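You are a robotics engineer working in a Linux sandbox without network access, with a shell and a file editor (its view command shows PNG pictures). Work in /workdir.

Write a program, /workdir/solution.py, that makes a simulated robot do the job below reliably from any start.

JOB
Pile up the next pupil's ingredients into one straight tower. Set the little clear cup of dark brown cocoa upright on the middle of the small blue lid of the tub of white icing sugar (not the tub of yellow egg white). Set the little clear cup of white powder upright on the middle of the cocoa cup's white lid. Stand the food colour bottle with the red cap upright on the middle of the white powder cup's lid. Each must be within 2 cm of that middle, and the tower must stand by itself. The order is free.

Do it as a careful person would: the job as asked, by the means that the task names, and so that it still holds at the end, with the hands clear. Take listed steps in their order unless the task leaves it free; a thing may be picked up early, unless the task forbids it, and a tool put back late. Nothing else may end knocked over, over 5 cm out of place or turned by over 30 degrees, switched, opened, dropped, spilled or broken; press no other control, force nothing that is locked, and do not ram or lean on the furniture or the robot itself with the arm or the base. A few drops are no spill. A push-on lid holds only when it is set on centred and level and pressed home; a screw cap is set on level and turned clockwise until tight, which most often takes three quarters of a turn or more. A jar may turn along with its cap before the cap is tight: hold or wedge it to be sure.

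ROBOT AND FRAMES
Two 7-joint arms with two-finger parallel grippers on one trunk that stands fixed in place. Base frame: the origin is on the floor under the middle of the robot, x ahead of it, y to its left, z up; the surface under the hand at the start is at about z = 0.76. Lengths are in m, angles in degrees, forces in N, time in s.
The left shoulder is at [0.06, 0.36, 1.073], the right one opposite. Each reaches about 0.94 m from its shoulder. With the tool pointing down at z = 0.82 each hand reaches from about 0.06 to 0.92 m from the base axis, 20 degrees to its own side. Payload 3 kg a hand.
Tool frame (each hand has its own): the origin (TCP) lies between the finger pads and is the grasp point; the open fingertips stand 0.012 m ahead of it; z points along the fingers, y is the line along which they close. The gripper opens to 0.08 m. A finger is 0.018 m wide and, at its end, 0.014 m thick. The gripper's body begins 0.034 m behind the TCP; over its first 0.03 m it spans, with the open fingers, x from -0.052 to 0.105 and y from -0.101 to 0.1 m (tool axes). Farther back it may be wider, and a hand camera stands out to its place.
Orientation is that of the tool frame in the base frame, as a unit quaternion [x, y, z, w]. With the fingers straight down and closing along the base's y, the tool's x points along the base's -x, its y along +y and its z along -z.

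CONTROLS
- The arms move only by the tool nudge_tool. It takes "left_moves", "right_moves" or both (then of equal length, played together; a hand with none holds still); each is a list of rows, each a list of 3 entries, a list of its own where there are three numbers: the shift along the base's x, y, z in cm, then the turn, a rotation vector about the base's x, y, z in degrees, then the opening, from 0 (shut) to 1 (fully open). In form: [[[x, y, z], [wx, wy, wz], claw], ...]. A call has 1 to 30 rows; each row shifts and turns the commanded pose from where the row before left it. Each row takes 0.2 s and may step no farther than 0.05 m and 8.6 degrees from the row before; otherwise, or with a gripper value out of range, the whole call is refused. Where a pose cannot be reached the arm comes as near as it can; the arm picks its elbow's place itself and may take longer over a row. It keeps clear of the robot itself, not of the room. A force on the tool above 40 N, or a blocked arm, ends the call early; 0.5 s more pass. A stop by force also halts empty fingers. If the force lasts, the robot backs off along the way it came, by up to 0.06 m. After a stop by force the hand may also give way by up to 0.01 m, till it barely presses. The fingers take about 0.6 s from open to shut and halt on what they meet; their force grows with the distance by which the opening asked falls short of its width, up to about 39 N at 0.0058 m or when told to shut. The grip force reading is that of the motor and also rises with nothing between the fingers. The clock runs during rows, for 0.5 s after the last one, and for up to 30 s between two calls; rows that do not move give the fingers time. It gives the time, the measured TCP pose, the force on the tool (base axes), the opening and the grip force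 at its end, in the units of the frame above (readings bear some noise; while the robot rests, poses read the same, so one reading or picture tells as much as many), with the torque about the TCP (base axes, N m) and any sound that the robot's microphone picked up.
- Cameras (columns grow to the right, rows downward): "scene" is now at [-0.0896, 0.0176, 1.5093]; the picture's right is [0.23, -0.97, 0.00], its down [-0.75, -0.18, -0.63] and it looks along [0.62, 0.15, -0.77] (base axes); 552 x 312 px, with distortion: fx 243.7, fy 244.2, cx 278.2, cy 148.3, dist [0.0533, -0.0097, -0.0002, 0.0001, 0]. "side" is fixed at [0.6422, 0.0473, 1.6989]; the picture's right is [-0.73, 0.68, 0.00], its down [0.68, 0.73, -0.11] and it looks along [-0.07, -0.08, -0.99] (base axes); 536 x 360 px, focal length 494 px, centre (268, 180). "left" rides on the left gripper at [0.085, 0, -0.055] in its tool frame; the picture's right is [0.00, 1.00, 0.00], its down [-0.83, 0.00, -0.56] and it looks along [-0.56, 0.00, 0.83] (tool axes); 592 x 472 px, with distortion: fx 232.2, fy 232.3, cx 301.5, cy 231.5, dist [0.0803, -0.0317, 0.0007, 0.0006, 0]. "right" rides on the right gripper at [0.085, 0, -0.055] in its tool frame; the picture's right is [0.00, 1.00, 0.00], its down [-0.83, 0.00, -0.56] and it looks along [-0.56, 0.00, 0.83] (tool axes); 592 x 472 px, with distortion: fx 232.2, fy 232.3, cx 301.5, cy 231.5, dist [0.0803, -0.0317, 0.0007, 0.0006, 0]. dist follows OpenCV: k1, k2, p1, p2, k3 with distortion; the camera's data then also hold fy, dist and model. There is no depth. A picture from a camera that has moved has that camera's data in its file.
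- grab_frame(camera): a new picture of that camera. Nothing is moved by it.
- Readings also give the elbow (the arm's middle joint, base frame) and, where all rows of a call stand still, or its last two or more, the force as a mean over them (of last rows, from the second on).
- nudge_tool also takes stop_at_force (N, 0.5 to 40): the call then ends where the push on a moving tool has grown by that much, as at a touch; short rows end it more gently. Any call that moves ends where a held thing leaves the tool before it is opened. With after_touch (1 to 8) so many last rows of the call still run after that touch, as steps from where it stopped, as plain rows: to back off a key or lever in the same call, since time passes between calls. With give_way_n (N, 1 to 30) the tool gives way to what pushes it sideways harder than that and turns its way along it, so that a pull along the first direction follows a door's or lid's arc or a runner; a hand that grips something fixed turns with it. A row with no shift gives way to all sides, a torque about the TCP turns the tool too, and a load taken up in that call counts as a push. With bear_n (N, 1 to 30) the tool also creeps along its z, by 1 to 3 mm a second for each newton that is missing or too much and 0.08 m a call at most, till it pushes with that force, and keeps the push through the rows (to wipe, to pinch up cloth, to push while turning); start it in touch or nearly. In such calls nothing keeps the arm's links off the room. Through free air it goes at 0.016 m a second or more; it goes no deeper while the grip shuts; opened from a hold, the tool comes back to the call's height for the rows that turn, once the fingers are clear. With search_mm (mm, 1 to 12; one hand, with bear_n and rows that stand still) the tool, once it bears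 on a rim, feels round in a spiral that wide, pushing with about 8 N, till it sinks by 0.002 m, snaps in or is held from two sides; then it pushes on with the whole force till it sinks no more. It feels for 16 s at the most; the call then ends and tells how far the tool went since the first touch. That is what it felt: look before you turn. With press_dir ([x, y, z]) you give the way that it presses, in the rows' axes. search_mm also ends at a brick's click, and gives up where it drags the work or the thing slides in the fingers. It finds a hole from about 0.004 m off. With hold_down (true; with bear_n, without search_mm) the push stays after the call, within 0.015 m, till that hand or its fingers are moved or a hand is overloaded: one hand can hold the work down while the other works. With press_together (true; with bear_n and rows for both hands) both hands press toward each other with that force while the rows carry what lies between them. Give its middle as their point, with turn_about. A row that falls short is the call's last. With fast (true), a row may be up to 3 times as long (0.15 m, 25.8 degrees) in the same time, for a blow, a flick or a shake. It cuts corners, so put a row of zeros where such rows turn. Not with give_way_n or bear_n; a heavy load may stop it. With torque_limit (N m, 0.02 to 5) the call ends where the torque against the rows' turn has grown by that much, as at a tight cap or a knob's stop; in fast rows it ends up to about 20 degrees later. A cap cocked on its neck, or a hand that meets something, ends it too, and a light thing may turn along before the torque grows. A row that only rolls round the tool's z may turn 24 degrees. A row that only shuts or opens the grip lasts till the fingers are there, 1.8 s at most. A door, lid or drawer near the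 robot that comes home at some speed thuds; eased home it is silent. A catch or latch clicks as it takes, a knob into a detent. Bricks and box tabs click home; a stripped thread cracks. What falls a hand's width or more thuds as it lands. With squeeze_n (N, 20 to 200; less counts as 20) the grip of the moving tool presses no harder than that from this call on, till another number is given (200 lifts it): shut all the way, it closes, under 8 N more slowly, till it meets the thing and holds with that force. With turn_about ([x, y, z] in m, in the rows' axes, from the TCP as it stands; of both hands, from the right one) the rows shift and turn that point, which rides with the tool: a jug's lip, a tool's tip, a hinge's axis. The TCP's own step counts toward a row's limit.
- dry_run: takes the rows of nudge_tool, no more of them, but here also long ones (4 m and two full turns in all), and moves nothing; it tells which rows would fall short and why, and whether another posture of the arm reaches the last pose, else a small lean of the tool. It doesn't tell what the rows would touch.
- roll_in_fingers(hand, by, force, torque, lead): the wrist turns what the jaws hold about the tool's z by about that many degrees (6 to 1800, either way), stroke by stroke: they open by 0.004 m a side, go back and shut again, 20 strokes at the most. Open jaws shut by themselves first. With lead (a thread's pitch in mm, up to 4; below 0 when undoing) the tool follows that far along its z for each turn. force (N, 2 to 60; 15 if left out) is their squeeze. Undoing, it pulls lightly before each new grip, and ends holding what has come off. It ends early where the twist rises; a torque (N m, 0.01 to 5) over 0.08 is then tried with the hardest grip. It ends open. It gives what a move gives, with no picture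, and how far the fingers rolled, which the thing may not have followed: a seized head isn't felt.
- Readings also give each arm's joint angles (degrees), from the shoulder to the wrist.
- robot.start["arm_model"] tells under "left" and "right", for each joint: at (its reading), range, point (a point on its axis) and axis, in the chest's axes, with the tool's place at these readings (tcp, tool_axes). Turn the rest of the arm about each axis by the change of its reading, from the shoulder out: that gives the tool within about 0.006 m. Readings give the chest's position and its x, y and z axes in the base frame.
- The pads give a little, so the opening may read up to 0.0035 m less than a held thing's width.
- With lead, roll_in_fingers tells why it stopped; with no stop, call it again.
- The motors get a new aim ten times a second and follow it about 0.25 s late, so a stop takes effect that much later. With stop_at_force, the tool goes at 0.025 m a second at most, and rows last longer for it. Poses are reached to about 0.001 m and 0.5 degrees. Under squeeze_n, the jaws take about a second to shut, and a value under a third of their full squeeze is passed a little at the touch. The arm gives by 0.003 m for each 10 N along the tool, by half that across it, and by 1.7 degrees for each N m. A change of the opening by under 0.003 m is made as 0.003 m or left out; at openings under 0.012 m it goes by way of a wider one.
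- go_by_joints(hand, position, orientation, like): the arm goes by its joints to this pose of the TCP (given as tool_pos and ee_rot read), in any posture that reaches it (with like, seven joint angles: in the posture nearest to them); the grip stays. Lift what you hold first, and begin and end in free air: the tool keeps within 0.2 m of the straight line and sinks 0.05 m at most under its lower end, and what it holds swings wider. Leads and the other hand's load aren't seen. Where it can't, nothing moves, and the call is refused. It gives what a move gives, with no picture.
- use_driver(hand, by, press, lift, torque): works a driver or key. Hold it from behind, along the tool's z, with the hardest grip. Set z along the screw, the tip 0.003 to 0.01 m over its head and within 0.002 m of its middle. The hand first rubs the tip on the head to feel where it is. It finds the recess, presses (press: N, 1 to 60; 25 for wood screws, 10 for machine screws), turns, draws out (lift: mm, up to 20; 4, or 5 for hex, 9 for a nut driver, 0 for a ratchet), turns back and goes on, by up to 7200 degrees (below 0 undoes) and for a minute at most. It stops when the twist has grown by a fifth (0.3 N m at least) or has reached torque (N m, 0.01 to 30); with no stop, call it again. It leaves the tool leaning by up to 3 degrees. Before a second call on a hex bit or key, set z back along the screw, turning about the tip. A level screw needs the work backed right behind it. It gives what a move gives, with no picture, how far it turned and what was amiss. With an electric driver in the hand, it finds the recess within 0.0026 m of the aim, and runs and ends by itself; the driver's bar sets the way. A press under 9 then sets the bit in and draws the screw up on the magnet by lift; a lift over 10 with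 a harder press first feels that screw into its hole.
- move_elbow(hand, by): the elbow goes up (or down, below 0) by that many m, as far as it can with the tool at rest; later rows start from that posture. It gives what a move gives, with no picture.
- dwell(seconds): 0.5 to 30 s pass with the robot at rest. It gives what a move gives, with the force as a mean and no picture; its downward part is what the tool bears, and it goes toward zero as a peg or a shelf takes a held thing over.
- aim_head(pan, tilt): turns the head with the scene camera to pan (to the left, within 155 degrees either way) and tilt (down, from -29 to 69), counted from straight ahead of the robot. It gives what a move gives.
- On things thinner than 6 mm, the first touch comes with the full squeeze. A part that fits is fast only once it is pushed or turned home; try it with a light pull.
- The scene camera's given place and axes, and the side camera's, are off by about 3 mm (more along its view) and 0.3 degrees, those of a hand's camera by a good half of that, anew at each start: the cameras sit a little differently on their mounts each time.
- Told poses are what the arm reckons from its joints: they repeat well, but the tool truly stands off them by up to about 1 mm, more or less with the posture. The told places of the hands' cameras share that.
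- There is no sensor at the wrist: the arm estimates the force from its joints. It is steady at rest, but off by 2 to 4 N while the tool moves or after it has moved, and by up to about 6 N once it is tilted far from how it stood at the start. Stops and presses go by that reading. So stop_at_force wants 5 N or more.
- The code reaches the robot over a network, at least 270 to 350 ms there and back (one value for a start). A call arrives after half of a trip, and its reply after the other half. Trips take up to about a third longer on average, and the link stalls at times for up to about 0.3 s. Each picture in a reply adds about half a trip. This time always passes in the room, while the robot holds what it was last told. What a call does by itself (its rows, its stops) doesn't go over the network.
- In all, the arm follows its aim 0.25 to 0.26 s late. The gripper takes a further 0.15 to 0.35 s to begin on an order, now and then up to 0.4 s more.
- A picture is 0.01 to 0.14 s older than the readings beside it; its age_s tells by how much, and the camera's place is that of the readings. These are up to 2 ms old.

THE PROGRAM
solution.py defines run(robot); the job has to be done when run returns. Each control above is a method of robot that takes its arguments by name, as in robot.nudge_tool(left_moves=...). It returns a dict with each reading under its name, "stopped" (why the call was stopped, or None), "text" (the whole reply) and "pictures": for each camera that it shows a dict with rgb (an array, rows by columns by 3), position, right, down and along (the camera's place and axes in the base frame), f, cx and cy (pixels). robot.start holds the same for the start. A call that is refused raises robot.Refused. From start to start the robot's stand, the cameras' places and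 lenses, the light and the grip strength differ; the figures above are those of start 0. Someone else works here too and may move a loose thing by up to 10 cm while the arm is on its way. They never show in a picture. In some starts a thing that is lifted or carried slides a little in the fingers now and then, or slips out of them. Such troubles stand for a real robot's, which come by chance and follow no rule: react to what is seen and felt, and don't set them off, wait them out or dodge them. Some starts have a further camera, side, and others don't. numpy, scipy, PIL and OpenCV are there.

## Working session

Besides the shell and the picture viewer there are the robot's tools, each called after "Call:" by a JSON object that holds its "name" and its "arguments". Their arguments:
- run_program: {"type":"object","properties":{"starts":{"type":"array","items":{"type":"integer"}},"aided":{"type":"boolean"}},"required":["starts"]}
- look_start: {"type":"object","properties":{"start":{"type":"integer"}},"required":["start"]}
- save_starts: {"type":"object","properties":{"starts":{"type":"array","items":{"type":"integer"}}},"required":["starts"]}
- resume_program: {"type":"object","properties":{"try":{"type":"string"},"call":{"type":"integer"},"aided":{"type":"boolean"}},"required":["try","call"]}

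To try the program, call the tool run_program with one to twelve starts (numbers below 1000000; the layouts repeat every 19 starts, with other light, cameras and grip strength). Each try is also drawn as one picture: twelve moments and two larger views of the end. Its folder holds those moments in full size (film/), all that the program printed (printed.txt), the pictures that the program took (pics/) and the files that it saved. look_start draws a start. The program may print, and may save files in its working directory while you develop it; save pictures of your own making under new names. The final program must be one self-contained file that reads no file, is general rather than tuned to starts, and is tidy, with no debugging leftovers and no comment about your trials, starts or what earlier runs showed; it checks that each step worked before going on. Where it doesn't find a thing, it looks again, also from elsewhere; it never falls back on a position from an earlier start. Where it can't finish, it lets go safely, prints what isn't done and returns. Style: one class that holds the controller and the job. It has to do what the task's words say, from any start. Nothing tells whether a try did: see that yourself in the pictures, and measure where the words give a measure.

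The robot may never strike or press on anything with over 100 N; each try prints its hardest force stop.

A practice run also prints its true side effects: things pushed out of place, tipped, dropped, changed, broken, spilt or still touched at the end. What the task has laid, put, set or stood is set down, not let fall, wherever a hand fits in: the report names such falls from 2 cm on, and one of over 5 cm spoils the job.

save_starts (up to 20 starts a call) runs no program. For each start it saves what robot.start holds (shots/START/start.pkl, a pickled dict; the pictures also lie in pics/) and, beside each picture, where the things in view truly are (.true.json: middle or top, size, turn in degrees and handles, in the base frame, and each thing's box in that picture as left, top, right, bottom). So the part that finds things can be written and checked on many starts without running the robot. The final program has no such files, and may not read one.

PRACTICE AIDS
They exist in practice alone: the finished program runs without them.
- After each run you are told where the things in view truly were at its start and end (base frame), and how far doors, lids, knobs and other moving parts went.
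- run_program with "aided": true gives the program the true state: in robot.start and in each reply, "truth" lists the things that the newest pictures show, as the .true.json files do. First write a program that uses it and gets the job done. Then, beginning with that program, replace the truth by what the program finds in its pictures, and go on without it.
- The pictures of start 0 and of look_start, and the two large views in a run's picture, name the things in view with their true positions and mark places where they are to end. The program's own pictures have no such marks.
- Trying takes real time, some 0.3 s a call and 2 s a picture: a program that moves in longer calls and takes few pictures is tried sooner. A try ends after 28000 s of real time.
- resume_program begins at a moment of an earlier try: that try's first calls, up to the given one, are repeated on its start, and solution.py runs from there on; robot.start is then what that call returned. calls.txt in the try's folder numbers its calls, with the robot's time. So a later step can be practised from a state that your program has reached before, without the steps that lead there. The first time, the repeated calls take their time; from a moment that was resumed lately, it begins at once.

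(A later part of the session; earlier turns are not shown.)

Call:
{"name": "run_program", "arguments": {"starts": [100,101,102,103,104,105,106,107], "aided": true}}

```text
start 100: the program ran to its end; ended at 109 s after 70 calls; force stops 0; side effects: none; picture: runs/004_start100/film.png
truly, at the start (base frame, m): cocoa portion cup middle [0.7, 0.1, 0.774], turned -90.0 degrees; small blue lid middle [0.52, 0.05, 0.818], turned -90.0 degrees; cream of tartar portion cup middle [0.72, -0.05, 0.774], turned -90.0 degrees; white lid middle [0.7, 0.1, 0.789], turned -90.0 degrees; red food colour bottle middle [0.55, -0.12, 0.801], turned -90.0 degrees; white lid middle [0.72, -0.05, 0.789], turned -90.0 degrees; clamshell lid middle [0.634, 0.425, 1.026], turned to 180.0 degrees (shut 0.0, open 180.0); dial middle [0.62, -0.27, 0.808], turned to 0.0 degrees (shut 0.0, open 355.0); lid middle [0.74, -0.305, 0.838], turned -82.0 degrees; paper gift bag middle [0.64, 0.431, 0.894]; piping template sheet middle [0.657, 0.434, 0.897], its own corners [[0.622, 0.517, 0.76], [0.689, 0.35, 0.76], [0.681, 0.347, 1.036], [0.613, 0.514, 1.036]], 15% lying open; kitchen timer middle [0.62, -0.27, 0.777], turned -100.0 degrees; lid middle [0.8, -0.305, 0.838], turned -66.0 degrees; lid middle [0.55, -0.12, 0.838], turned -90.0 degrees; green food colour bottle middle [0.74, -0.305, 0.801], turned -82.0 degrees; lid middle [0.8, -0.25, 0.838], turned -74.0 degrees
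truly, at the end (base frame, m): cocoa portion cup middle [0.52, 0.051, 0.833], turned -90.0 degrees; small blue lid middle [0.52, 0.05, 0.818], turned -90.0 degrees; cream of tartar portion cup middle [0.52, 0.049, 0.864], turned -90.0 degrees; white lid middle [0.52, 0.051, 0.847], turned -90.0 degrees; red food colour bottle middle [0.52, 0.051, 0.921], turned -90.0 degrees; white lid middle [0.52, 0.049, 0.878], turned -90.0 degrees; lid middle [0.52, 0.051, 0.958], turned -90.0 degrees; icing sugar tub middle [0.52, 0.05, 0.788], turned -90.0 degrees; clamshell lid middle [0.634, 0.425, 1.026], turned to 180.0 degrees (shut 0.0, open 180.0); paper gift bag middle [0.64, 0.431, 0.894]; piping template sheet middle [0.657, 0.434, 0.897], its own corners [[0.622, 0.517, 0.76], [0.689, 0.35, 0.76], [0.681, 0.347, 1.036], [0.613, 0.514, 1.036]], 15% lying open; clear clamshell box middle [0.636, 0.426, 0.846], turned 112.0 degrees; dial middle [0.62, -0.27, 0.808], turned to 0.0 degrees (shut 0.0, open 355.0); kitchen timer middle [0.62, -0.27, 0.777], turned -100.0 degrees
truly, parts that move: clamshell lid turns from 0 (shut) to 180 (open) degrees: 180 at the start, 180 to 180 on the way, 180 at the end; dial turns from 0 (shut) to 355 (open) degrees: 0 at the start, 0 to 0 on the way, 0 at the end; kitchen scale tare button slides from 0 (shut) to 2 (open) mm: -0 at the start, -0 to -0 on the way, -0 at the end; white mixer whisk turns from 0 (shut) to 360 (open) degrees: 0 at the start, 0 to 0 on the way, 0 at the end; white mixer planetary hub turns from 0 (shut) to 360 (open) degrees: -0 at the start, -0 to -0 on the way, -0 at the end
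, -1.6] w 0.0493 17.6 rel [ 0. -1. -4.] tilt 0 foot 0.775 
rise r 60.1 [0.7195, -0.0509, 0.8956] F [-0.3, -0.1, -2.4] w 0.0493 18.2 rel [ 0. -0. -4.] tilt 0 foot 0.878 
carry r 62.8 [0.5201, 0.0489, 0.8963] F [-1.9, 0.3, -0.6] w 0.0493 17.4 rel [ 1.  0. -3.] tilt 1 foot 0.878 
near r 64.7 [0.5202, 0.0492, 0.8754] F [-2.2, 0.1, -0.7] w 0.0493 17.0 rel [ 1. -0. -3.] tilt 0 foot 0.858 
touch r 68.6 [0.5194, 0.0496, 0.8666] F [-1.4, 0.2, 1.1] w 0.0493 17.7 rel [ 1. -1. -4.] tilt 0 foot 0.849 stopped in row 12 (right hand): the force on the tool changed by as mu
ease r 70.3 [0.5194, 0.0496, 0.8666] F [-1.5, 0.0, 0.1] w 0.0541 0.1 rel [ 1. -1. -3.] tilt 0 foot 0.849 
open r 72.0 [0.5194, 0.0496, 0.8666] F [-1.4, 0.1, 0.0] w 0.0733 0.0 rel [ 1. -1. -3.] tilt 0 foot 0.849 
up r 73.8 [0.519, 0.0492, 0.9195] F [-1.4, 0.3, -0.9] w 0.0733 0.0 rel [  1.  -0. -55.] tilt 0 foot 0.849 
go r 76.2 [0.4915, 0.0366, 0.9995] F [-1.2, 0.8, -0.8] w 0.0801 0.1  
RESULT cream of tartar portion cup [0.52, 0.049, 0.864] 0 [0.52, 0.05, 0.818]
red food colour bottle right 26.09542415738834 0.0
go r 78.7 [0.496, -0.1467, 0.9863] F [-0.4, 0.7, 0.3] w 0.0801 0.1  
go r 80.9 [0.5499, -0.1201, 0.8806] F [-0.3, 0.3, -0.8] w 0.0801 0.0  
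go r 84.0 [0.5501, -0.1202, 0.8392] F [-0.4, 0.8, 0.4] w 0.0801 0.0  
grip r 88.1 [0.5501, -0.1203, 0.8393] F [-0.3, 0.9, 0.4] w 0.0194 18.0 rel [ -0.   0. -37.] tilt 0 foot 0.76 
lift r 89.9 [0.5499, -0.1206, 0.8544] F [-0.4, 0.5, -1.3] w 0.0194 17.8 rel [  0.  -0. -38.] tilt 0 foot 0.775 
rise r 92.5 [0.5498, -0.1201, 0.9881] F [-1.1, 1.1, -1.6] w 0.0194 17.8 rel [  0.   0. -38.] tilt 0 foot 0.908 
carry r 94.9 [0.5195, 0.0503, 0.9881] F [-1.0, 0.2, -1.3] w 0.0194 18.0 rel [  1.  -0. -38.] tilt 0 foot 0.909 
near r 96.7 [0.5194, 0.05, 0.9656] F [-1.2, 0.1, -0.6] w 0.0194 17.5 rel [  1.   0. -38.] tilt 0 foot 0.886 
touch r 100.5 [0.5201, 0.0506, 0.959] F [-0.4, 0.5, 1.2] w 0.0194 18.1 rel [  1.   0. -38.] tilt 0 foot 0.879 stopped in row 11 (right hand): the force on the tool changed by as mu
ease r 103.0 [0.5197, 0.0501, 0.9585] F [-0.3, 0.8, -0.3] w 0.0242 0.1 rel [  0.   1. -37.] tilt 0 foot 0.88 
open r 104.7 [0.5197, 0.0501, 0.9585] F [-0.1, 0.6, -0.5] w 0.0433 0.2 rel [  0.   1. -37.] tilt 0 foot 0.88 
up r 106.4 [0.5193, 0.0498, 1.0043] F [-1.8, 0.9, -1.2] w 0.0433 0.0 rel [  1.   1. -83.] tilt 0 foot 0.88 
go r 108.7 [0.4926, 0.0365, 1.0441] F [-0.8, 0.8, -0.3] w 0.0801 0.0  
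RESULT red food colour bottle [0.52, 0.051, 0.921] 0 [0.52, 0.05, 0.818]

start 101: the program ran to its end; ended at 111 s after 70 calls; force stops 0; side effects: none; picture: runs/004_start101/film.png
truly, at the start (base frame, m): cocoa portion cup middle [0.8, 0.1, 0.774], turned -90.0 degrees; small blue lid middle [0.62, 0.05, 0.818], turned -90.0 degrees; cream of tartar portion cup middle [0.82, -0.05, 0.774], turned -90.0 degrees; white lid middle [0.8, 0.1, 0.789], turned -90.0 degrees; red food colour bottle middle [0.65, -0.12, 0.801], turned -90.0 degrees; white lid middle [0.82, -0.05, 0.789], turned -90.0 degrees; lid middle [0.65, -0.12, 0.838], turned -90.0 degrees; clamshell lid middle [0.734, 0.425, 1.026], turned to 180.0 degrees (shut 0.0, open 180.0); dial middle [0.72, -0.27, 0.808], turned to 0.0 degrees (shut 0.0, open 355.0); kitchen timer middle [0.72, -0.27, 0.777], turned -100.0 degrees; icing sugar tub middle [0.62, 0.05, 0.788], turned -90.0 degrees; paper gift bag middle [0.74, 0.431, 0.894]; lid middle [0.84, -0.305, 0.838], turned -82.0 degrees; piping template sheet middle [0.757, 0.434, 0.897], its own corners [[0.722, 0.517, 0.76], [0.789, 0.35, 0.76], [0.781, 0.347, 1.036], [0.713, 0.514, 1.036]], 15% lying open; clear clamshell box middle [0.736, 0.426, 0.846], turned 112.0 degrees; green food colour bottle middle [0.84, -0.305, 0.801], turned -82.0 degrees
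truly, at the end (base frame, m): cocoa portion cup middle [0.621, 0.051, 0.833], turned -90.0 degrees; small blue lid middle [0.62, 0.05, 0.818], turned -90.0 degrees; cream of tartar portion cup middle [0.62, 0.049, 0.864], turned -90.0 degrees; white lid middle [0.621, 0.051, 0.847], turned -90.0 degrees; red food colour bottle middle [0.619, 0.05, 0.921], turned -90.0 degrees; white lid middle [0.62, 0.049, 0.878], turned -90.0 degrees; lid middle [0.619, 0.05, 0.958], turned -90.0 degrees; icing sugar tub middle [0.62, 0.05, 0.788], turned -90.0 degrees; clamshell lid middle [0.734, 0.425, 1.026], turned to 180.0 degrees (shut 0.0, open 180.0); dial middle [0.72, -0.27, 0.808], turned to 0.0 degrees (shut 0.0, open 355.0); paper gift bag middle [0.74, 0.431, 0.894]; piping template sheet middle [0.757, 0.434, 0.897], its own corners [[0.722, 0.517, 0.76], [0.789, 0.35, 0.76], [0.781, 0.347, 1.036], [0.713, 0.514, 1.036]], 15% lying open; kitchen timer middle [0.72, -0.27, 0.777], turned -100.0 degrees; clear clamshell box middle [0.736, 0.426, 0.846], turned 112.0 degrees
truly, parts that move: clamshell lid turns from 0 (shut) to 180 (open) degrees: 180 at the start, 180 to 180 on the way, 180 at the end; dial turns from 0 (shut) to 355 (open) degrees: 0 at the start, 0 to 0 on the way, 0 at the end; kitchen scale tare button slides from 0 (shut) to 2 (open) mm: -0 at the start, -0 to -0 on the way, -0 at the end; white mixer whisk turns from 0 (shut) to 360 (open) degrees: 0 at the start, 0 to 0 on the way, 0 at the end; white mixer planetary hub turns from 0 (shut) to 360 (open) degrees: -0 at the start, -0 to -0 on the way, -0 at the end
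-0.0504, 0.7934] F [0.9, 1.6, 1.2] w 0.0498 18.1 rel [ 1.  0. -3.] tilt 0 foot 0.775 
rise r 64.0 [0.8194, -0.051, 0.8964] F [0.3, 2.8, -0.1] w 0.0498 18.6 rel [ 1.  0. -3.] tilt 0 foot 0.878 
carry r 66.6 [0.6198, 0.049, 0.8969] F [0.3, 1.1, 1.9] w 0.0498 17.7 rel [ 1.  0. -4.] tilt 0 foot 0.879 
near r 68.4 [0.6183, 0.0492, 0.8753] F [-0.2, 0.0, 1.8] w 0.0498 18.2 rel [ 2.  1. -4.] tilt 0 foot 0.857 
touch r 72.3 [0.6187, 0.0488, 0.8675] F [2.6, 1.0, 2.2] w 0.0498 18.2 rel [ 1.  0. -5.] tilt 0 foot 0.849 stopped in row 13 (right hand): the force on the tool changed by as mu
ease r 74.0 [0.6187, 0.0487, 0.8675] F [2.8, 1.0, 1.3] w 0.0547 0.0 rel [ 1.  0. -4.] tilt 0 foot 0.849 
open r 75.6 [0.6187, 0.0487, 0.8675] F [2.8, 1.0, 1.3] w 0.0737 0.0 rel [ 1.  0. -4.] tilt 0 foot 0.849 
up r 77.3 [0.6177, 0.0487, 0.9185] F [0.9, 1.1, 1.5] w 0.0737 0.1 rel [  2.   0. -54.] tilt 0 foot 0.849 
go r 79.6 [0.5904, 0.037, 0.9993] F [-1.0, 0.0, 1.9] w 0.0794 0.0  
RESULT cream of tartar portion cup [0.62, 0.049, 0.864] 0 [0.62, 0.05, 0.818]
red food colour bottle right 22.13549187810035 0.0
go r 82.0 [0.5941, -0.1429, 0.9853] F [0.5, 1.4, -0.6] w 0.0794 0.1  
go r 84.0 [0.6492, -0.1203, 0.8805] F [1.5, 2.1, 1.3] w 0.0794 0.1  
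go r 87.2 [0.6494, -0.1204, 0.8396] F [0.9, 1.3, 2.4] w 0.0794 0.1  
grip r 91.0 [0.6494, -0.1205, 0.8392] F [0.7, 1.7, 1.7] w 0.0194 19.2 rel [  1.   1. -37.] tilt 0 foot 0.76 
lift r 92.6 [0.649, -0.1204, 0.8542] F [0.6, -0.2, -0.4] w 0.0194 18.8 rel [  1.  -1. -37.] tilt 0 foot 0.775 
rise r 95.3 [0.649, -0.1209, 0.988] F [1.3, 1.7, -0.4] w 0.0194 18.8 rel [  1.  -0. -37.] tilt 0 foot 0.909 
carry r 97.5 [0.6191, 0.0497, 0.9881] F [0.8, 0.6, 0.0] w 0.0194 18.9 rel [  1.   0. -37.] tilt 0 foot 0.909 
near r 99.3 [0.6182, 0.0492, 0.9647] F [0.3, 0.9, 1.2] w 0.0194 19.0 rel [  1.  -0. -38.] tilt 0 foot 0.886 
touch r 103.0 [0.6186, 0.0495, 0.9588] F [-0.1, 0.8, 3.1] w 0.0194 18.5 rel [  0.   1. -38.] tilt 0 foot 0.88 stopped in row 11 (right hand): the force on the tool changed by as mu
ease r 105.3 [0.6185, 0.0495, 0.9587] F [-0.2, 0.9, 1.6] w 0.0243 0.1 rel [  0.   1. -38.] tilt 0 foot 0.88 
open r 107.0 [0.6185, 0.0495, 0.9587] F [0.0, 0.8, 1.7] w 0.0433 0.1 rel [  0.   1. -38.] tilt 0 foot 0.88 
up r 108.6 [0.6185, 0.0492, 1.0046] F [0.1, 0.1, -0.1] w 0.0433 0.0 rel [  0.   1. -84.] tilt 0 foot 0.88 
go r 110.5 [0.5909, 0.0373, 1.0433] F [1.3, -0.6, 0.4] w 0.0802 0.0  
RESULT red food colour bottle [0.619, 0.05, 0.921] 0 [0.62, 0.05, 0.818]

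start 102: the program ran to its end; ended at 113 s after 70 calls; force stops 0; side effects: none; picture: runs/004_start102/film.png
truly, at the start (base frame, m): cocoa portion cup middle [0.75, 0.1, 0.774], turned -90.0 degrees; small blue lid middle [0.57, 0.05, 0.818], turned -90.0 degrees; cream of tartar portion cup middle [0.77, -0.05, 0.774], turned -90.0 degrees; white lid middle [0.75, 0.1, 0.789], turned -90.0 degrees; red food colour bottle middle [0.6, -0.12, 0.801], turned -90.0 degrees; white lid middle [0.77, -0.05, 0.789], turned -90.0 degrees; lid middle [0.6, -0.12, 0.838], turned -90.0 degrees; dial middle [0.67, -0.27, 0.808], turned to 0.0 degrees (shut 0.0, open 355.0); kitchen timer middle [0.67, -0.27, 0.777], turned -100.0 degrees; lid middle [0.79, -0.305, 0.838], turned -82.0 degrees; clamshell lid middle [0.684, 0.425, 1.026], turned to 180.0 degrees (shut 0.0, open 180.0); green food colour bottle middle [0.79, -0.305, 0.801], turned -82.0 degrees; lid middle [0.85, -0.25, 0.838], turned -74.0 degrees; lid middle [0.85, -0.305, 0.838], turned -66.0 degrees; icing sugar tub middle [0.57, 0.05, 0.788], turned -90.0 degrees; sponge middle [0.62, -0.49, 0.776]
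truly, at the end (base frame, m): cocoa portion cup middle [0.57, 0.051, 0.833], turned -90.0 degrees; small blue lid middle [0.57, 0.05, 0.818], turned -90.0 degrees; cream of tartar portion cup middle [0.572, 0.05, 0.864], turned -90.0 degrees; white lid middle [0.57, 0.051, 0.847], turned -90.0 degrees; red food colour bottle middle [0.57, 0.05, 0.921], turned -90.0 degrees; white lid middle [0.572, 0.05, 0.878], turned -90.0 degrees; lid middle [0.57, 0.05, 0.958], turned -90.0 degrees; icing sugar tub middle [0.57, 0.05, 0.788], turned -90.0 degrees; clamshell lid middle [0.684, 0.425, 1.026], turned to 180.0 degrees (shut 0.0, open 180.0); paper gift bag middle [0.69, 0.431, 0.894]; piping template sheet middle [0.707, 0.434, 0.897], its own corners [[0.672, 0.517, 0.76], [0.739, 0.35, 0.76], [0.731, 0.347, 1.036], [0.663, 0.514, 1.036]], 15% lying open; clear clamshell box middle [0.686, 0.426, 0.846], turned 112.0 degrees; dial middle [0.67, -0.27, 0.808], turned to 0.0 degrees (shut 0.0, open 355.0); kitchen timer middle [0.67, -0.27, 0.777], turned -100.0 degrees
truly, parts that move: dial turns from 0 (shut) to 355 (open) degrees: 0 at the start, 0 to 0 on the way, 0 at the end; clamshell lid turns from 0 (shut) to 180 (open) degrees: 180 at the start, 180 to 180 on the way, 180 at the end; kitchen scale tare button slides from 0 (shut) to 2 (open) mm: -0 at the start, -0 to -0 on the way, -0 at the end; white mixer whisk turns from 0 (shut) to 360 (open) degrees: 0 at the start, 0 to 0 on the way, 0 at the end; white mixer planetary hub turns from 0 (shut) to 360 (open) degrees: -0 at the start, -0 to -0 on the way, -0 at the end
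, 0.7939] F [-1.3, 0.5, -1.2] w 0.0499 16.9 rel [-0. -0. -4.] tilt 0 foot 0.776 
rise r 62.4 [0.7704, -0.0508, 0.8972] F [-0.4, 1.9, -1.3] w 0.0499 16.7 rel [-0. -0. -4.] tilt 0 foot 0.879 
carry r 65.1 [0.5708, 0.0488, 0.8972] F [0.1, 0.0, -0.4] w 0.0499 16.8 rel [-1. -1. -4.] tilt 0 foot 0.879 
near r 67.0 [0.5715, 0.0494, 0.8763] F [-0.1, 0.8, 0.2] w 0.0499 16.8 rel [-1. -0. -4.] tilt 0 foot 0.858 
touch r 71.0 [0.5719, 0.0497, 0.8675] F [-0.5, 1.1, 0.8] w 0.0499 16.8 rel [-1. -1. -5.] tilt 0 foot 0.849 stopped in row 13 (right hand): the force on the tool changed by as mu
ease r 72.9 [0.5716, 0.0492, 0.8672] F [-0.6, 1.7, -0.2] w 0.0549 0.1 rel [-1. -0. -3.] tilt 0 foot 0.849 
open r 74.6 [0.5716, 0.0492, 0.8672] F [-0.6, 1.8, -0.2] w 0.0738 0.0 rel [-1. -0. -3.] tilt 0 foot 0.849 
up r 76.3 [0.5708, 0.0481, 0.9181] F [0.1, 1.5, 0.6] w 0.0738 0.1 rel [  0.   1. -54.] tilt 0 foot 0.849 
go r 78.1 [0.5443, 0.0364, 0.9993] F [0.7, 1.6, -0.8] w 0.08 0.1  
RESULT cream of tartar portion cup [0.571, 0.049, 0.864] 0 [0.57, 0.05, 0.818]
red food colour bottle right 23.962488974578182 0.0
go r 81.3 [0.5452, -0.1439, 0.985] F [-0.1, 0.4, -0.2] w 0.08 0.1  
go r 84.2 [0.5996, -0.1209, 0.8807] F [1.0, 0.6, -0.9] w 0.08 0.0  
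go r 87.3 [0.5996, -0.1211, 0.8395] F [0.9, 1.4, -0.3] w 0.08 0.0  
grip r 92.4 [0.5996, -0.121, 0.8398] F [0.9, 1.6, -0.2] w 0.0192 17.3 rel [  0.   1. -38.] tilt 0 foot 0.76 
lift r 94.3 [0.5994, -0.1208, 0.8551] F [0.8, 1.6, 0.0] w 0.0192 17.3 rel [  1.   1. -38.] tilt 0 foot 0.775 
rise r 96.9 [0.5994, -0.121, 0.9884] F [0.3, 0.6, -0.5] w 0.0192 17.1 rel [  1.   0. -38.] tilt 0 foot 0.908 
carry r 99.2 [0.57, 0.0491, 0.9883] F [0.1, 0.7, -0.5] w 0.0192 18.0 rel [  0.  -0. -38.] tilt 0 foot 0.909 
near r 101.0 [0.5695, 0.0479, 0.9658] F [-1.3, 0.4, 0.2] w 0.0192 17.5 rel [  0.   0. -38.] tilt 0 foot 0.886 
touch r 104.8 [0.5703, 0.0489, 0.9593] F [0.2, 1.4, 1.6] w 0.0192 17.8 rel [  1.   0. -38.] tilt 0 foot 0.88 stopped in row 12 (right hand): the force on the tool changed by as mu
ease r 107.2 [0.5701, 0.0488, 0.9584] F [-0.6, 1.0, 0.6] w 0.0254 0.0 rel [ -0.   1. -37.] tilt 0 foot 0.88 
open r 108.7 [0.5701, 0.0488, 0.9584] F [-0.6, 1.0, 0.5] w 0.0433 0.1 rel [ -0.   1. -37.] tilt 0 foot 0.88 
up r 110.3 [0.5701, 0.0484, 1.0046] F [-0.7, 0.9, 0.1] w 0.0433 0.1 rel [ -0.   2. -84.] tilt 0 foot 0.88 
go r 112.3 [0.5421, 0.0366, 1.0433] F [-0.8, 0.9, -0.2] w 0.08 0.2  
RESULT red food colour bottle [0.57, 0.05, 0.921] 0 [0.57, 0.05, 0.818]

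start 103: the program ran to its end; ended at 141 s after 98 calls; force stops 0; side effects: none; picture: runs/004_start103/film.png
truly, at the start (base frame, m): cocoa portion cup middle [0.75, 0.05, 0.774], turned -90.0 degrees; small blue lid middle [0.57, 0.0, 0.818], turned -90.0 degrees; cream of tartar portion cup middle [0.77, -0.1, 0.774], turned -90.0 degrees; white lid middle [0.75, 0.05, 0.789], turned -90.0 degrees; red food colour bottle middle [0.6, -0.17, 0.801], turned -90.0 degrees; white lid middle [0.77, -0.1, 0.789], turned -90.0 degrees; clamshell lid middle [0.684, 0.375, 1.026], turned to 180.0 degrees (shut 0.0, open 180.0); paper gift bag middle [0.69, 0.381, 0.894]; piping template sheet middle [0.707, 0.384, 0.897], its own corners [[0.672, 0.467, 0.76], [0.739, 0.3, 0.76], [0.731, 0.297, 1.036], [0.663, 0.464, 1.036]], 15% lying open; lid middle [0.6, -0.17, 0.838], turned -90.0 degrees; clamshell lid middle [0.894, 0.337, 1.063], turned to 180.0 degrees (shut 0.0, open 180.0); paper gift bag middle [0.901, 0.341, 0.937]; dial middle [0.67, -0.32, 0.808], turned to 0.0 degrees (shut 0.0, open 355.0); piping template sheet middle [0.918, 0.343, 0.938], its own corners [[0.896, 0.43, 0.801], [0.939, 0.255, 0.801], [0.93, 0.253, 1.076], [0.886, 0.428, 1.076]], 15% lying open; kitchen timer middle [0.67, -0.32, 0.777], turned -100.0 degrees; icing sugar tub middle [0.57, 0.0, 0.788], turned -90.0 degrees
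truly, at the end (base frame, m): cocoa portion cup middle [0.57, -0.001, 0.833], turned -90.0 degrees; small blue lid middle [0.57, 0.0, 0.818], turned -90.0 degrees; cream of tartar portion cup middle [0.57, 0.0, 0.864], turned -90.0 degrees; white lid middle [0.57, -0.001, 0.847], turned -90.0 degrees; red food colour bottle middle [0.57, 0.0, 0.921], turned -77.0 degrees; white lid middle [0.57, 0.0, 0.878], turned -90.0 degrees; lid middle [0.57, 0.0, 0.958], turned -77.0 degrees; icing sugar tub middle [0.57, 0.0, 0.788], turned -90.0 degrees; clamshell lid middle [0.684, 0.375, 1.026], turned to 180.0 degrees (shut 0.0, open 180.0); paper gift bag middle [0.69, 0.381, 0.894]; piping template sheet middle [0.707, 0.384, 0.897], its own corners [[0.672, 0.467, 0.76], [0.739, 0.3, 0.76], [0.731, 0.297, 1.036], [0.663, 0.464, 1.036]], 15% lying open; dial middle [0.67, -0.32, 0.808], turned to 0.0 degrees (shut 0.0, open 355.0); kitchen timer middle [0.67, -0.32, 0.777], turned -100.0 degrees
truly, parts that move: clamshell lid turns from 0 (shut) to 180 (open) degrees: 180 at the start, 180 to 180 on the way, 180 at the end; clamshell lid turns from 0 (shut) to 180 (open) degrees: 180 at the start, 180 to 180 on the way, 180 at the end; dial turns from 0 (shut) to 355 (open) degrees: 0 at the start, 0 to 0 on the way, 0 at the end; clamshell lid turns from 0 (shut) to 180 (open) degrees: 180 at the start, 180 to 180 on the way, 180 at the end; white mixer whisk turns from 0 (shut) to 360 (open) degrees: 0 at the start, 0 to 0 on the way, 0 at the end; white mixer planetary hub turns from 0 (shut) to 360 (open) degrees: -0 at the start, -0 to -0 on the way, -0 at the end
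left the tool; the comma
open r 91.3 [0.6003, -0.1703, 0.9297] F [-1.2, 2.7, -0.9] w 0.08 0.1 rel [   2.   -4. -129.] tilt 0 foot 0.76 
go r 92.7 [0.6, -0.1706, 1.0199] F [-0.1, 0.9, -0.7] w 0.08 0.0  
red food colour bottle right 18.940858672626153 0.0
go r 94.4 [0.5449, -0.194, 0.9854] F [-0.6, 1.4, 0.8] w 0.08 0.0  
go r 96.3 [0.6021, -0.1738, 0.881] F [1.3, 2.5, 0.3] w 0.08 0.0  
go r 99.2 [0.6021, -0.1741, 0.839] F [0.5, -0.1, 0.5] w 0.08 0.1  
grip r 103.5 [0.6021, -0.1741, 0.8393] F [0.7, 0.2, -0.1] w 0.0192 18.8 rel [ -0.   0. -37.] tilt 0 foot 0.76 
lift r 105.0 [0.6022, -0.174, 0.8544] F [0.9, 2.1, -1.1] w 0.0192 18.6 rel [ -0.   0. -37.] tilt 0 foot 0.775 
rise r 107.1 [0.6024, -0.1738, 0.9351] F [-0.6, 2.0, -1.9] w 0.0008 0.1 rel [  -0.   -4. -134.] tilt 0 foot 0.76 stopped in row 4 (right hand): the held thing left the tool; the comma
open r 109.6 [0.6022, -0.1738, 0.935] F [0.4, 1.5, -0.1] w 0.0798 0.0 rel [  -0.   -4. -134.] tilt 0 foot 0.76 
go r 110.9 [0.6021, -0.1741, 1.0204] F [0.2, 2.0, 0.1] w 0.0798 0.0  
red food colour bottle right 18.56170919024968 0.0
go r 112.6 [0.5445, -0.1974, 0.9855] F [-0.3, 1.2, -1.1] w 0.0798 0.0  
go r 114.5 [0.6021, -0.1778, 0.8814] F [-0.8, 2.0, 0.1] w 0.0798 0.1  
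go r 117.4 [0.6026, -0.178, 0.8397] F [0.7, 2.9, 0.8] w 0.0798 0.0  
grip r 121.6 [0.6025, -0.178, 0.8394] F [0.8, 3.2, 0.6] w 0.0192 18.6 rel [ -1.   0. -37.] tilt 0 foot 0.76 
lift r 123.2 [0.6025, -0.1781, 0.8546] F [0.1, 1.7, -2.3] w 0.0192 18.3 rel [ -1.   0. -38.] tilt 0 foot 0.775 
rise r 125.7 [0.602, -0.178, 0.9885] F [1.0, 1.2, -2.5] w 0.0192 18.4 rel [  0.   0. -38.] tilt 0 foot 0.909 
carry r 128.1 [0.57, -0.0005, 0.988] F [0.1, 0.9, 0.7] w 0.0192 17.7 rel [  0.  -0. -38.] tilt 0 foot 0.909 
near r 129.8 [0.571, 0.0006, 0.9655] F [-1.6, 2.9, 0.5] w 0.0192 18.5 rel [  0.  -1. -37.] tilt 0 foot 0.886 
touch r 133.3 [0.5707, 0.0003, 0.959] F [-0.9, 1.2, 2.7] w 0.0192 18.4 rel [ -1.  -0. -38.] tilt 0 foot 0.88 stopped in row 11 (right hand): the force on the tool changed by as mu
ease r 135.5 [0.5705, 0.0001, 0.9585] F [0.7, 0.1, -0.6] w 0.0243 0.0 rel [ -1.  -0. -37.] tilt 0 foot 0.88 
open r 136.9 [0.5705, 0.0001, 0.9585] F [0.6, 0.2, -0.8] w 0.0432 0.0 rel [ -1.  -0. -37.] tilt 0 foot 0.88 
up r 138.5 [0.5699, -0.0002, 1.0046] F [0.0, 2.5, -0.3] w 0.0432 0.0 rel [  0.   0. -84.] tilt 0 foot 0.88 
go r 140.7 [0.5416, -0.0093, 1.0439] F [1.0, 0.5, -0.9] w 0.08 0.1  
RESULT red food colour bottle [0.57, 0.0, 0.921] 0 [0.57, 0.0, 0.818]

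start 104: the program ran to its end; ended at 111 s after 70 calls; force stops 0; side effects: none; picture: runs/004_start104/film.png
truly, at the start (base frame, m): cocoa portion cup middle [0.7, 0.1, 0.774], turned -90.0 degrees; small blue lid middle [0.52, 0.05, 0.818], turned -90.0 degrees; cream of tartar portion cup middle [0.72, -0.05, 0.774], turned -90.0 degrees; white lid middle [0.7, 0.1, 0.789], turned -90.0 degrees; red food colour bottle middle [0.55, -0.12, 0.801], turned -90.0 degrees; white lid middle [0.72, -0.05, 0.789], turned -90.0 degrees; clamshell lid middle [0.634, 0.425, 1.026], turned to 180.0 degrees (shut 0.0, open 180.0); dial middle [0.62, -0.27, 0.808], turned to 0.0 degrees (shut 0.0, open 355.0); lid middle [0.74, -0.305, 0.838], turned -82.0 degrees; kitchen timer middle [0.62, -0.27, 0.777], turned -100.0 degrees; paper gift bag middle [0.64, 0.431, 0.894]; piping template sheet middle [0.657, 0.434, 0.897], its own corners [[0.622, 0.517, 0.76], [0.689, 0.35, 0.76], [0.681, 0.347, 1.036], [0.613, 0.514, 1.036]], 15% lying open; lid middle [0.55, -0.12, 0.838], turned -90.0 degrees; green food colour bottle middle [0.74, -0.305, 0.801], turned -82.0 degrees; lid middle [0.8, -0.25, 0.838], turned -74.0 degrees; lid middle [0.8, -0.305, 0.838], turned -66.0 degrees
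truly, at the end (base frame, m): cocoa portion cup middle [0.521, 0.051, 0.833], turned -90.0 degrees; small blue lid middle [0.52, 0.05, 0.818], turned -90.0 degrees; cream of tartar portion cup middle [0.52, 0.05, 0.864], turned -90.0 degrees; white lid middle [0.521, 0.051, 0.847], turned -90.0 degrees; red food colour bottle middle [0.52, 0.05, 0.921], turned -90.0 degrees; white lid middle [0.52, 0.05, 0.878], turned -90.0 degrees; lid middle [0.52, 0.05, 0.958], turned -90.0 degrees; icing sugar tub middle [0.52, 0.05, 0.788], turned -90.0 degrees; clamshell lid middle [0.634, 0.425, 1.026], turned to 180.0 degrees (shut 0.0, open 180.0); paper gift bag middle [0.64, 0.431, 0.894]; piping template sheet middle [0.657, 0.434, 0.897], its own corners [[0.622, 0.517, 0.76], [0.689, 0.35, 0.76], [0.681, 0.347, 1.036], [0.613, 0.514, 1.036]], 15% lying open; dial middle [0.62, -0.27, 0.808], turned to 0.0 degrees (shut 0.0, open 355.0); kitchen timer middle [0.62, -0.27, 0.777], turned -100.0 degrees
truly, parts that move: clamshell lid turns from 0 (shut) to 180 (open) degrees: 180 at the start, 180 to 180 on the way, 180 at the end; dial turns from 0 (shut) to 355 (open) degrees: 0 at the start, 0 to 0 on the way, 0 at the end; white mixer whisk turns from 0 (shut) to 360 (open) degrees: 0 at the start, 0 to 0 on the way, 0 at the end; kitchen scale tare button slides from 0 (shut) to 2 (open) mm: -0 at the start, -0 to -0 on the way, -0 at the end
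.2, -0.3] w 0.0496 18.3 rel [ 0. -0. -5.] tilt 0 foot 0.775 
rise r 62.1 [0.7191, -0.0505, 0.8966] F [-0.1, -0.5, -0.4] w 0.0496 18.4 rel [ 1.  1. -5.] tilt 0 foot 0.878 
carry r 64.8 [0.5198, 0.0489, 0.8971] F [0.5, -1.5, -1.0] w 0.0496 18.5 rel [ 1.  0. -4.] tilt 0 foot 0.879 
near r 66.7 [0.5185, 0.0495, 0.8758] F [0.1, -1.4, -0.5] w 0.0496 18.7 rel [ 1.  1. -4.] tilt 0 foot 0.858 
touch r 70.7 [0.5184, 0.0495, 0.8674] F [0.9, -1.0, 0.3] w 0.0496 18.0 rel [ 1.  1. -4.] tilt 0 foot 0.849 stopped in row 12 (right hand): the force on the tool changed by as mu
ease r 72.6 [0.5184, 0.0494, 0.8674] F [1.0, -1.1, -0.5] w 0.0545 0.1 rel [ 1.  1. -3.] tilt 0 foot 0.849 
open r 74.3 [0.5185, 0.0494, 0.8674] F [1.0, -1.1, -0.4] w 0.0735 0.1 rel [ 1.  1. -3.] tilt 0 foot 0.849 
up r 76.0 [0.5192, 0.0487, 0.9188] F [0.8, -0.7, 0.4] w 0.0735 0.0 rel [ -0.   1. -55.] tilt 0 foot 0.849 
go r 78.5 [0.4914, 0.0361, 0.9998] F [-1.7, -3.1, 0.5] w 0.0796 0.1  
RESULT cream of tartar portion cup [0.519, 0.05, 0.864] 0 [0.52, 0.05, 0.818]
red food colour bottle right 26.09542415738834 0.0
go r 81.0 [0.4961, -0.1473, 0.9862] F [-0.6, 0.3, -0.1] w 0.0796 0.1  
go r 83.0 [0.5509, -0.1203, 0.8811] F [-0.3, 0.1, 1.1] w 0.0796 0.0  
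go r 86.2 [0.5503, -0.1202, 0.8396] F [0.3, -0.7, -0.2] w 0.0796 0.1  
grip r 90.1 [0.5503, -0.1203, 0.8397] F [0.4, -0.4, 1.1] w 0.0192 18.9 rel [ -0.   0. -38.] tilt 0 foot 0.76 
lift r 91.8 [0.55, -0.1204, 0.8546] F [0.2, -2.1, 0.1] w 0.0188 17.2 rel [  0.  -1. -52.] tilt 0 foot 0.761 
rise r 94.5 [0.5503, -0.1203, 0.9877] F [0.2, -0.4, -1.7] w 0.0188 17.3 rel [ -0.   0. -52.] tilt 0 foot 0.894 
carry r 96.8 [0.52, 0.0492, 0.9883] F [-1.0, -0.6, -0.5] w 0.0188 17.3 rel [  0.  -0. -52.] tilt 0 foot 0.895 
near r 98.6 [0.5205, 0.0495, 0.9795] F [-0.2, -1.2, 1.0] w 0.0188 17.3 rel [ -0.  -1. -51.] tilt 0 foot 0.886 
touch r 102.5 [0.5208, 0.0501, 0.9731] F [0.6, -0.5, 2.1] w 0.0188 17.0 rel [ -1.  -0. -52.] tilt 0 foot 0.88 stopped in row 12 (right hand): the force on the tool changed by as mu
ease r 104.8 [0.5207, 0.0499, 0.9721] F [0.0, -1.3, 0.6] w 0.0238 0.2 rel [ -1.   0. -51.] tilt 0 foot 0.88 
open r 106.5 [0.5207, 0.0499, 0.9721] F [0.0, -1.3, 0.6] w 0.0428 0.2 rel [ -1.   0. -51.] tilt 0 foot 0.88 
up r 108.0 [0.5205, 0.0497, 1.0034] F [0.7, -1.6, -0.4] w 0.0428 0.1 rel [ -0.   0. -82.] tilt 0 foot 0.88 
go r 110.4 [0.4935, 0.0366, 1.0444] F [0.7, -0.6, 0.5] w 0.0798 0.1  
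RESULT red food colour bottle [0.52, 0.05, 0.921] 0 [0.52, 0.05, 0.818]

start 105: the program ran to its end; ended at 113 s after 70 calls; force stops 0; side effects: none; picture: runs/004_start105/film.png
truly, at the start (base frame, m): cocoa portion cup middle [0.8, 0.1, 0.774], turned -90.0 degrees; small blue lid middle [0.62, 0.05, 0.818], turned -90.0 degrees; cream of tartar portion cup middle [0.82, -0.05, 0.774], turned -90.0 degrees; white lid middle [0.8, 0.1, 0.789], turned -90.0 degrees; red food colour bottle middle [0.65, -0.12, 0.801], turned -90.0 degrees; white lid middle [0.82, -0.05, 0.789], turned -90.0 degrees; lid middle [0.65, -0.12, 0.838], turned -90.0 degrees; clamshell lid middle [0.734, 0.425, 1.026], turned to 180.0 degrees (shut 0.0, open 180.0); dial middle [0.72, -0.27, 0.808], turned to 0.0 degrees (shut 0.0, open 355.0); kitchen timer middle [0.72, -0.27, 0.777], turned -100.0 degrees; lid middle [0.84, -0.305, 0.838], turned -82.0 degrees; paper gift bag middle [0.74, 0.431, 0.894]; piping template sheet middle [0.757, 0.434, 0.897], its own corners [[0.722, 0.517, 0.76], [0.789, 0.35, 0.76], [0.781, 0.347, 1.036], [0.713, 0.514, 1.036]], 15% lying open; green food colour bottle middle [0.84, -0.305, 0.801], turned -82.0 degrees; lid middle [0.9, -0.25, 0.838], turned -74.0 degrees; lid middle [0.9, -0.305, 0.838], turned -66.0 degrees
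truly, at the end (base frame, m): cocoa portion cup middle [0.619, 0.05, 0.833], turned -90.0 degrees; small blue lid middle [0.62, 0.05, 0.818], turned -90.0 degrees; cream of tartar portion cup middle [0.62, 0.049, 0.864], turned -90.0 degrees; white lid middle [0.619, 0.05, 0.847], turned -90.0 degrees; red food colour bottle middle [0.619, 0.05, 0.921], turned -90.0 degrees; white lid middle [0.62, 0.049, 0.878], turned -90.0 degrees; lid middle [0.619, 0.05, 0.958], turned -90.0 degrees; icing sugar tub middle [0.62, 0.05, 0.788], turned -90.0 degrees; clamshell lid middle [0.734, 0.425, 1.026], turned to 180.0 degrees (shut 0.0, open 180.0); dial middle [0.72, -0.27, 0.808], turned to 0.0 degrees (shut 0.0, open 355.0); paper gift bag middle [0.74, 0.431, 0.894]; piping template sheet middle [0.757, 0.434, 0.897], its own corners [[0.722, 0.517, 0.76], [0.789, 0.35, 0.76], [0.781, 0.347, 1.036], [0.713, 0.514, 1.036]], 15% lying open; kitchen timer middle [0.72, -0.27, 0.777], turned -100.0 degrees
truly, parts that move: clamshell lid turns from 0 (shut) to 180 (open) degrees: 180 at the start, 180 to 180 on the way, 180 at the end; dial turns from 0 (shut) to 355 (open) degrees: 0 at the start, 0 to 0 on the way, 0 at the end; white mixer whisk turns from 0 (shut) to 360 (open) degrees: 0 at the start, 0 to 0 on the way, 0 at the end; white mixer planetary hub turns from 0 (shut) to 360 (open) degrees: -0 at the start, -0 to -0 on the way, -0 at the end
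w 0.0496 18.0 rel [ 0.  0. -4.] tilt 0 foot 0.775 
rise r 62.5 [0.819, -0.0504, 0.8966] F [0.8, -2.2, -3.4] w 0.0496 17.7 rel [ 0.  0. -4.] tilt 0 foot 0.879 
carry r 65.2 [0.6195, 0.049, 0.8968] F [0.5, -0.5, -1.5] w 0.0496 18.1 rel [ 0.  0. -4.] tilt 0 foot 0.879 
near r 67.2 [0.6189, 0.0486, 0.8757] F [2.0, -0.2, -1.6] w 0.0496 17.4 rel [ 0.  0. -4.] tilt 0 foot 0.858 
touch r 71.4 [0.6198, 0.0488, 0.8671] F [0.6, -1.2, -0.4] w 0.0496 18.2 rel [ 0.  0. -4.] tilt 0 foot 0.849 stopped in row 14 (right hand): the force on the tool changed by as mu
ease r 73.7 [0.6198, 0.0488, 0.8669] F [0.8, -1.2, -1.2] w 0.0548 0.1 rel [ 0.  0. -3.] tilt 0 foot 0.849 
open r 75.6 [0.6198, 0.0488, 0.8669] F [0.6, -1.2, -1.3] w 0.0736 0.0 rel [ 0.  0. -3.] tilt 0 foot 0.849 
up r 77.5 [0.6187, 0.0483, 0.9185] F [0.9, -1.8, -2.9] w 0.0736 0.1 rel [  1.   1. -54.] tilt 0 foot 0.849 
go r 79.3 [0.5919, 0.037, 0.9991] F [1.4, -0.8, -2.5] w 0.0795 0.1  
RESULT cream of tartar portion cup [0.62, 0.049, 0.864] 0 [0.62, 0.05, 0.818]
red food colour bottle right 22.13549187810035 0.0
go r 82.0 [0.594, -0.1431, 0.9859] F [-1.0, -1.7, -0.7] w 0.0795 0.0  
go r 84.0 [0.6499, -0.1199, 0.8813] F [-0.9, 0.2, -2.8] w 0.0795 0.1  
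go r 87.3 [0.6499, -0.1204, 0.8398] F [-2.5, -2.4, -0.9] w 0.0795 0.2  
grip r 91.5 [0.6498, -0.1204, 0.8398] F [-2.6, -2.3, -0.8] w 0.0192 18.0 rel [  0.   0. -38.] tilt 0 foot 0.76 
lift r 93.3 [0.6499, -0.1208, 0.8542] F [-1.6, -0.7, -1.2] w 0.0192 18.2 rel [  0.   1. -38.] tilt 0 foot 0.775 
rise r 95.9 [0.6493, -0.1206, 0.9887] F [0.7, -2.2, -2.8] w 0.0192 18.0 rel [ -0.   1. -39.] tilt 0 foot 0.909 
carry r 98.3 [0.6196, 0.0493, 0.9885] F [0.4, -0.9, -2.4] w 0.0192 17.9 rel [  0.   1. -39.] tilt 0 foot 0.909 
near r 100.2 [0.6191, 0.0493, 0.966] F [1.9, -1.3, -2.2] w 0.0192 18.0 rel [ -0.   1. -38.] tilt 0 foot 0.886 
touch r 104.0 [0.6194, 0.0489, 0.9593] F [1.8, -0.7, -0.5] w 0.0192 18.3 rel [  1.   0. -38.] tilt 0 foot 0.88 stopped in row 12 (right hand): the force on the tool changed by as mu
ease r 106.5 [0.6194, 0.0488, 0.9592] F [1.7, -0.8, -2.1] w 0.0241 0.1 rel [ -0.   1. -38.] tilt 0 foot 0.88 
open r 108.3 [0.6194, 0.0488, 0.9592] F [1.8, -0.8, -2.1] w 0.0433 0.0 rel [ -0.   1. -38.] tilt 0 foot 0.88 
up r 110.0 [0.6191, 0.049, 1.0039] F [2.0, -0.8, 0.3] w 0.0433 0.0 rel [ -0.   1. -83.] tilt 0 foot 0.88 
go r 112.4 [0.5916, 0.0376, 1.044] F [-0.7, -0.7, -1.9] w 0.0799 0.1  
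RESULT red food colour bottle [0.619, 0.05, 0.921] 0 [0.62, 0.05, 0.818]

start 106: the program ran to its end; ended at 104 s after 70 calls; force stops 0; side effects: none; picture: runs/004_start106/film.png
truly, at the start (base frame, m): cocoa portion cup middle [0.75, 0.1, 0.774], turned -90.0 degrees; small blue lid middle [0.57, 0.05, 0.818], turned -90.0 degrees; cream of tartar portion cup middle [0.77, -0.05, 0.774], turned -90.0 degrees; white lid middle [0.75, 0.1, 0.789], turned -90.0 degrees; red food colour bottle middle [0.6, -0.12, 0.801], turned -90.0 degrees; white lid middle [0.77, -0.05, 0.789], turned -90.0 degrees; dial middle [0.67, -0.27, 0.808], turned to 0.0 degrees (shut 0.0, open 355.0); kitchen timer middle [0.67, -0.27, 0.777], turned -100.0 degrees; lid middle [0.6, -0.12, 0.838], turned -90.0 degrees; lid middle [0.79, -0.305, 0.838], turned -82.0 degrees; green food colour bottle middle [0.79, -0.305, 0.801], turned -82.0 degrees; lid middle [0.85, -0.25, 0.838], turned -74.0 degrees; lid middle [0.85, -0.305, 0.838], turned -66.0 degrees; icing sugar tub middle [0.57, 0.05, 0.788], turned -90.0 degrees; clamshell lid middle [0.684, 0.425, 1.026], turned to 180.0 degrees (shut 0.0, open 180.0); blue food colour bottle middle [0.85, -0.25, 0.801], turned -74.0 degrees
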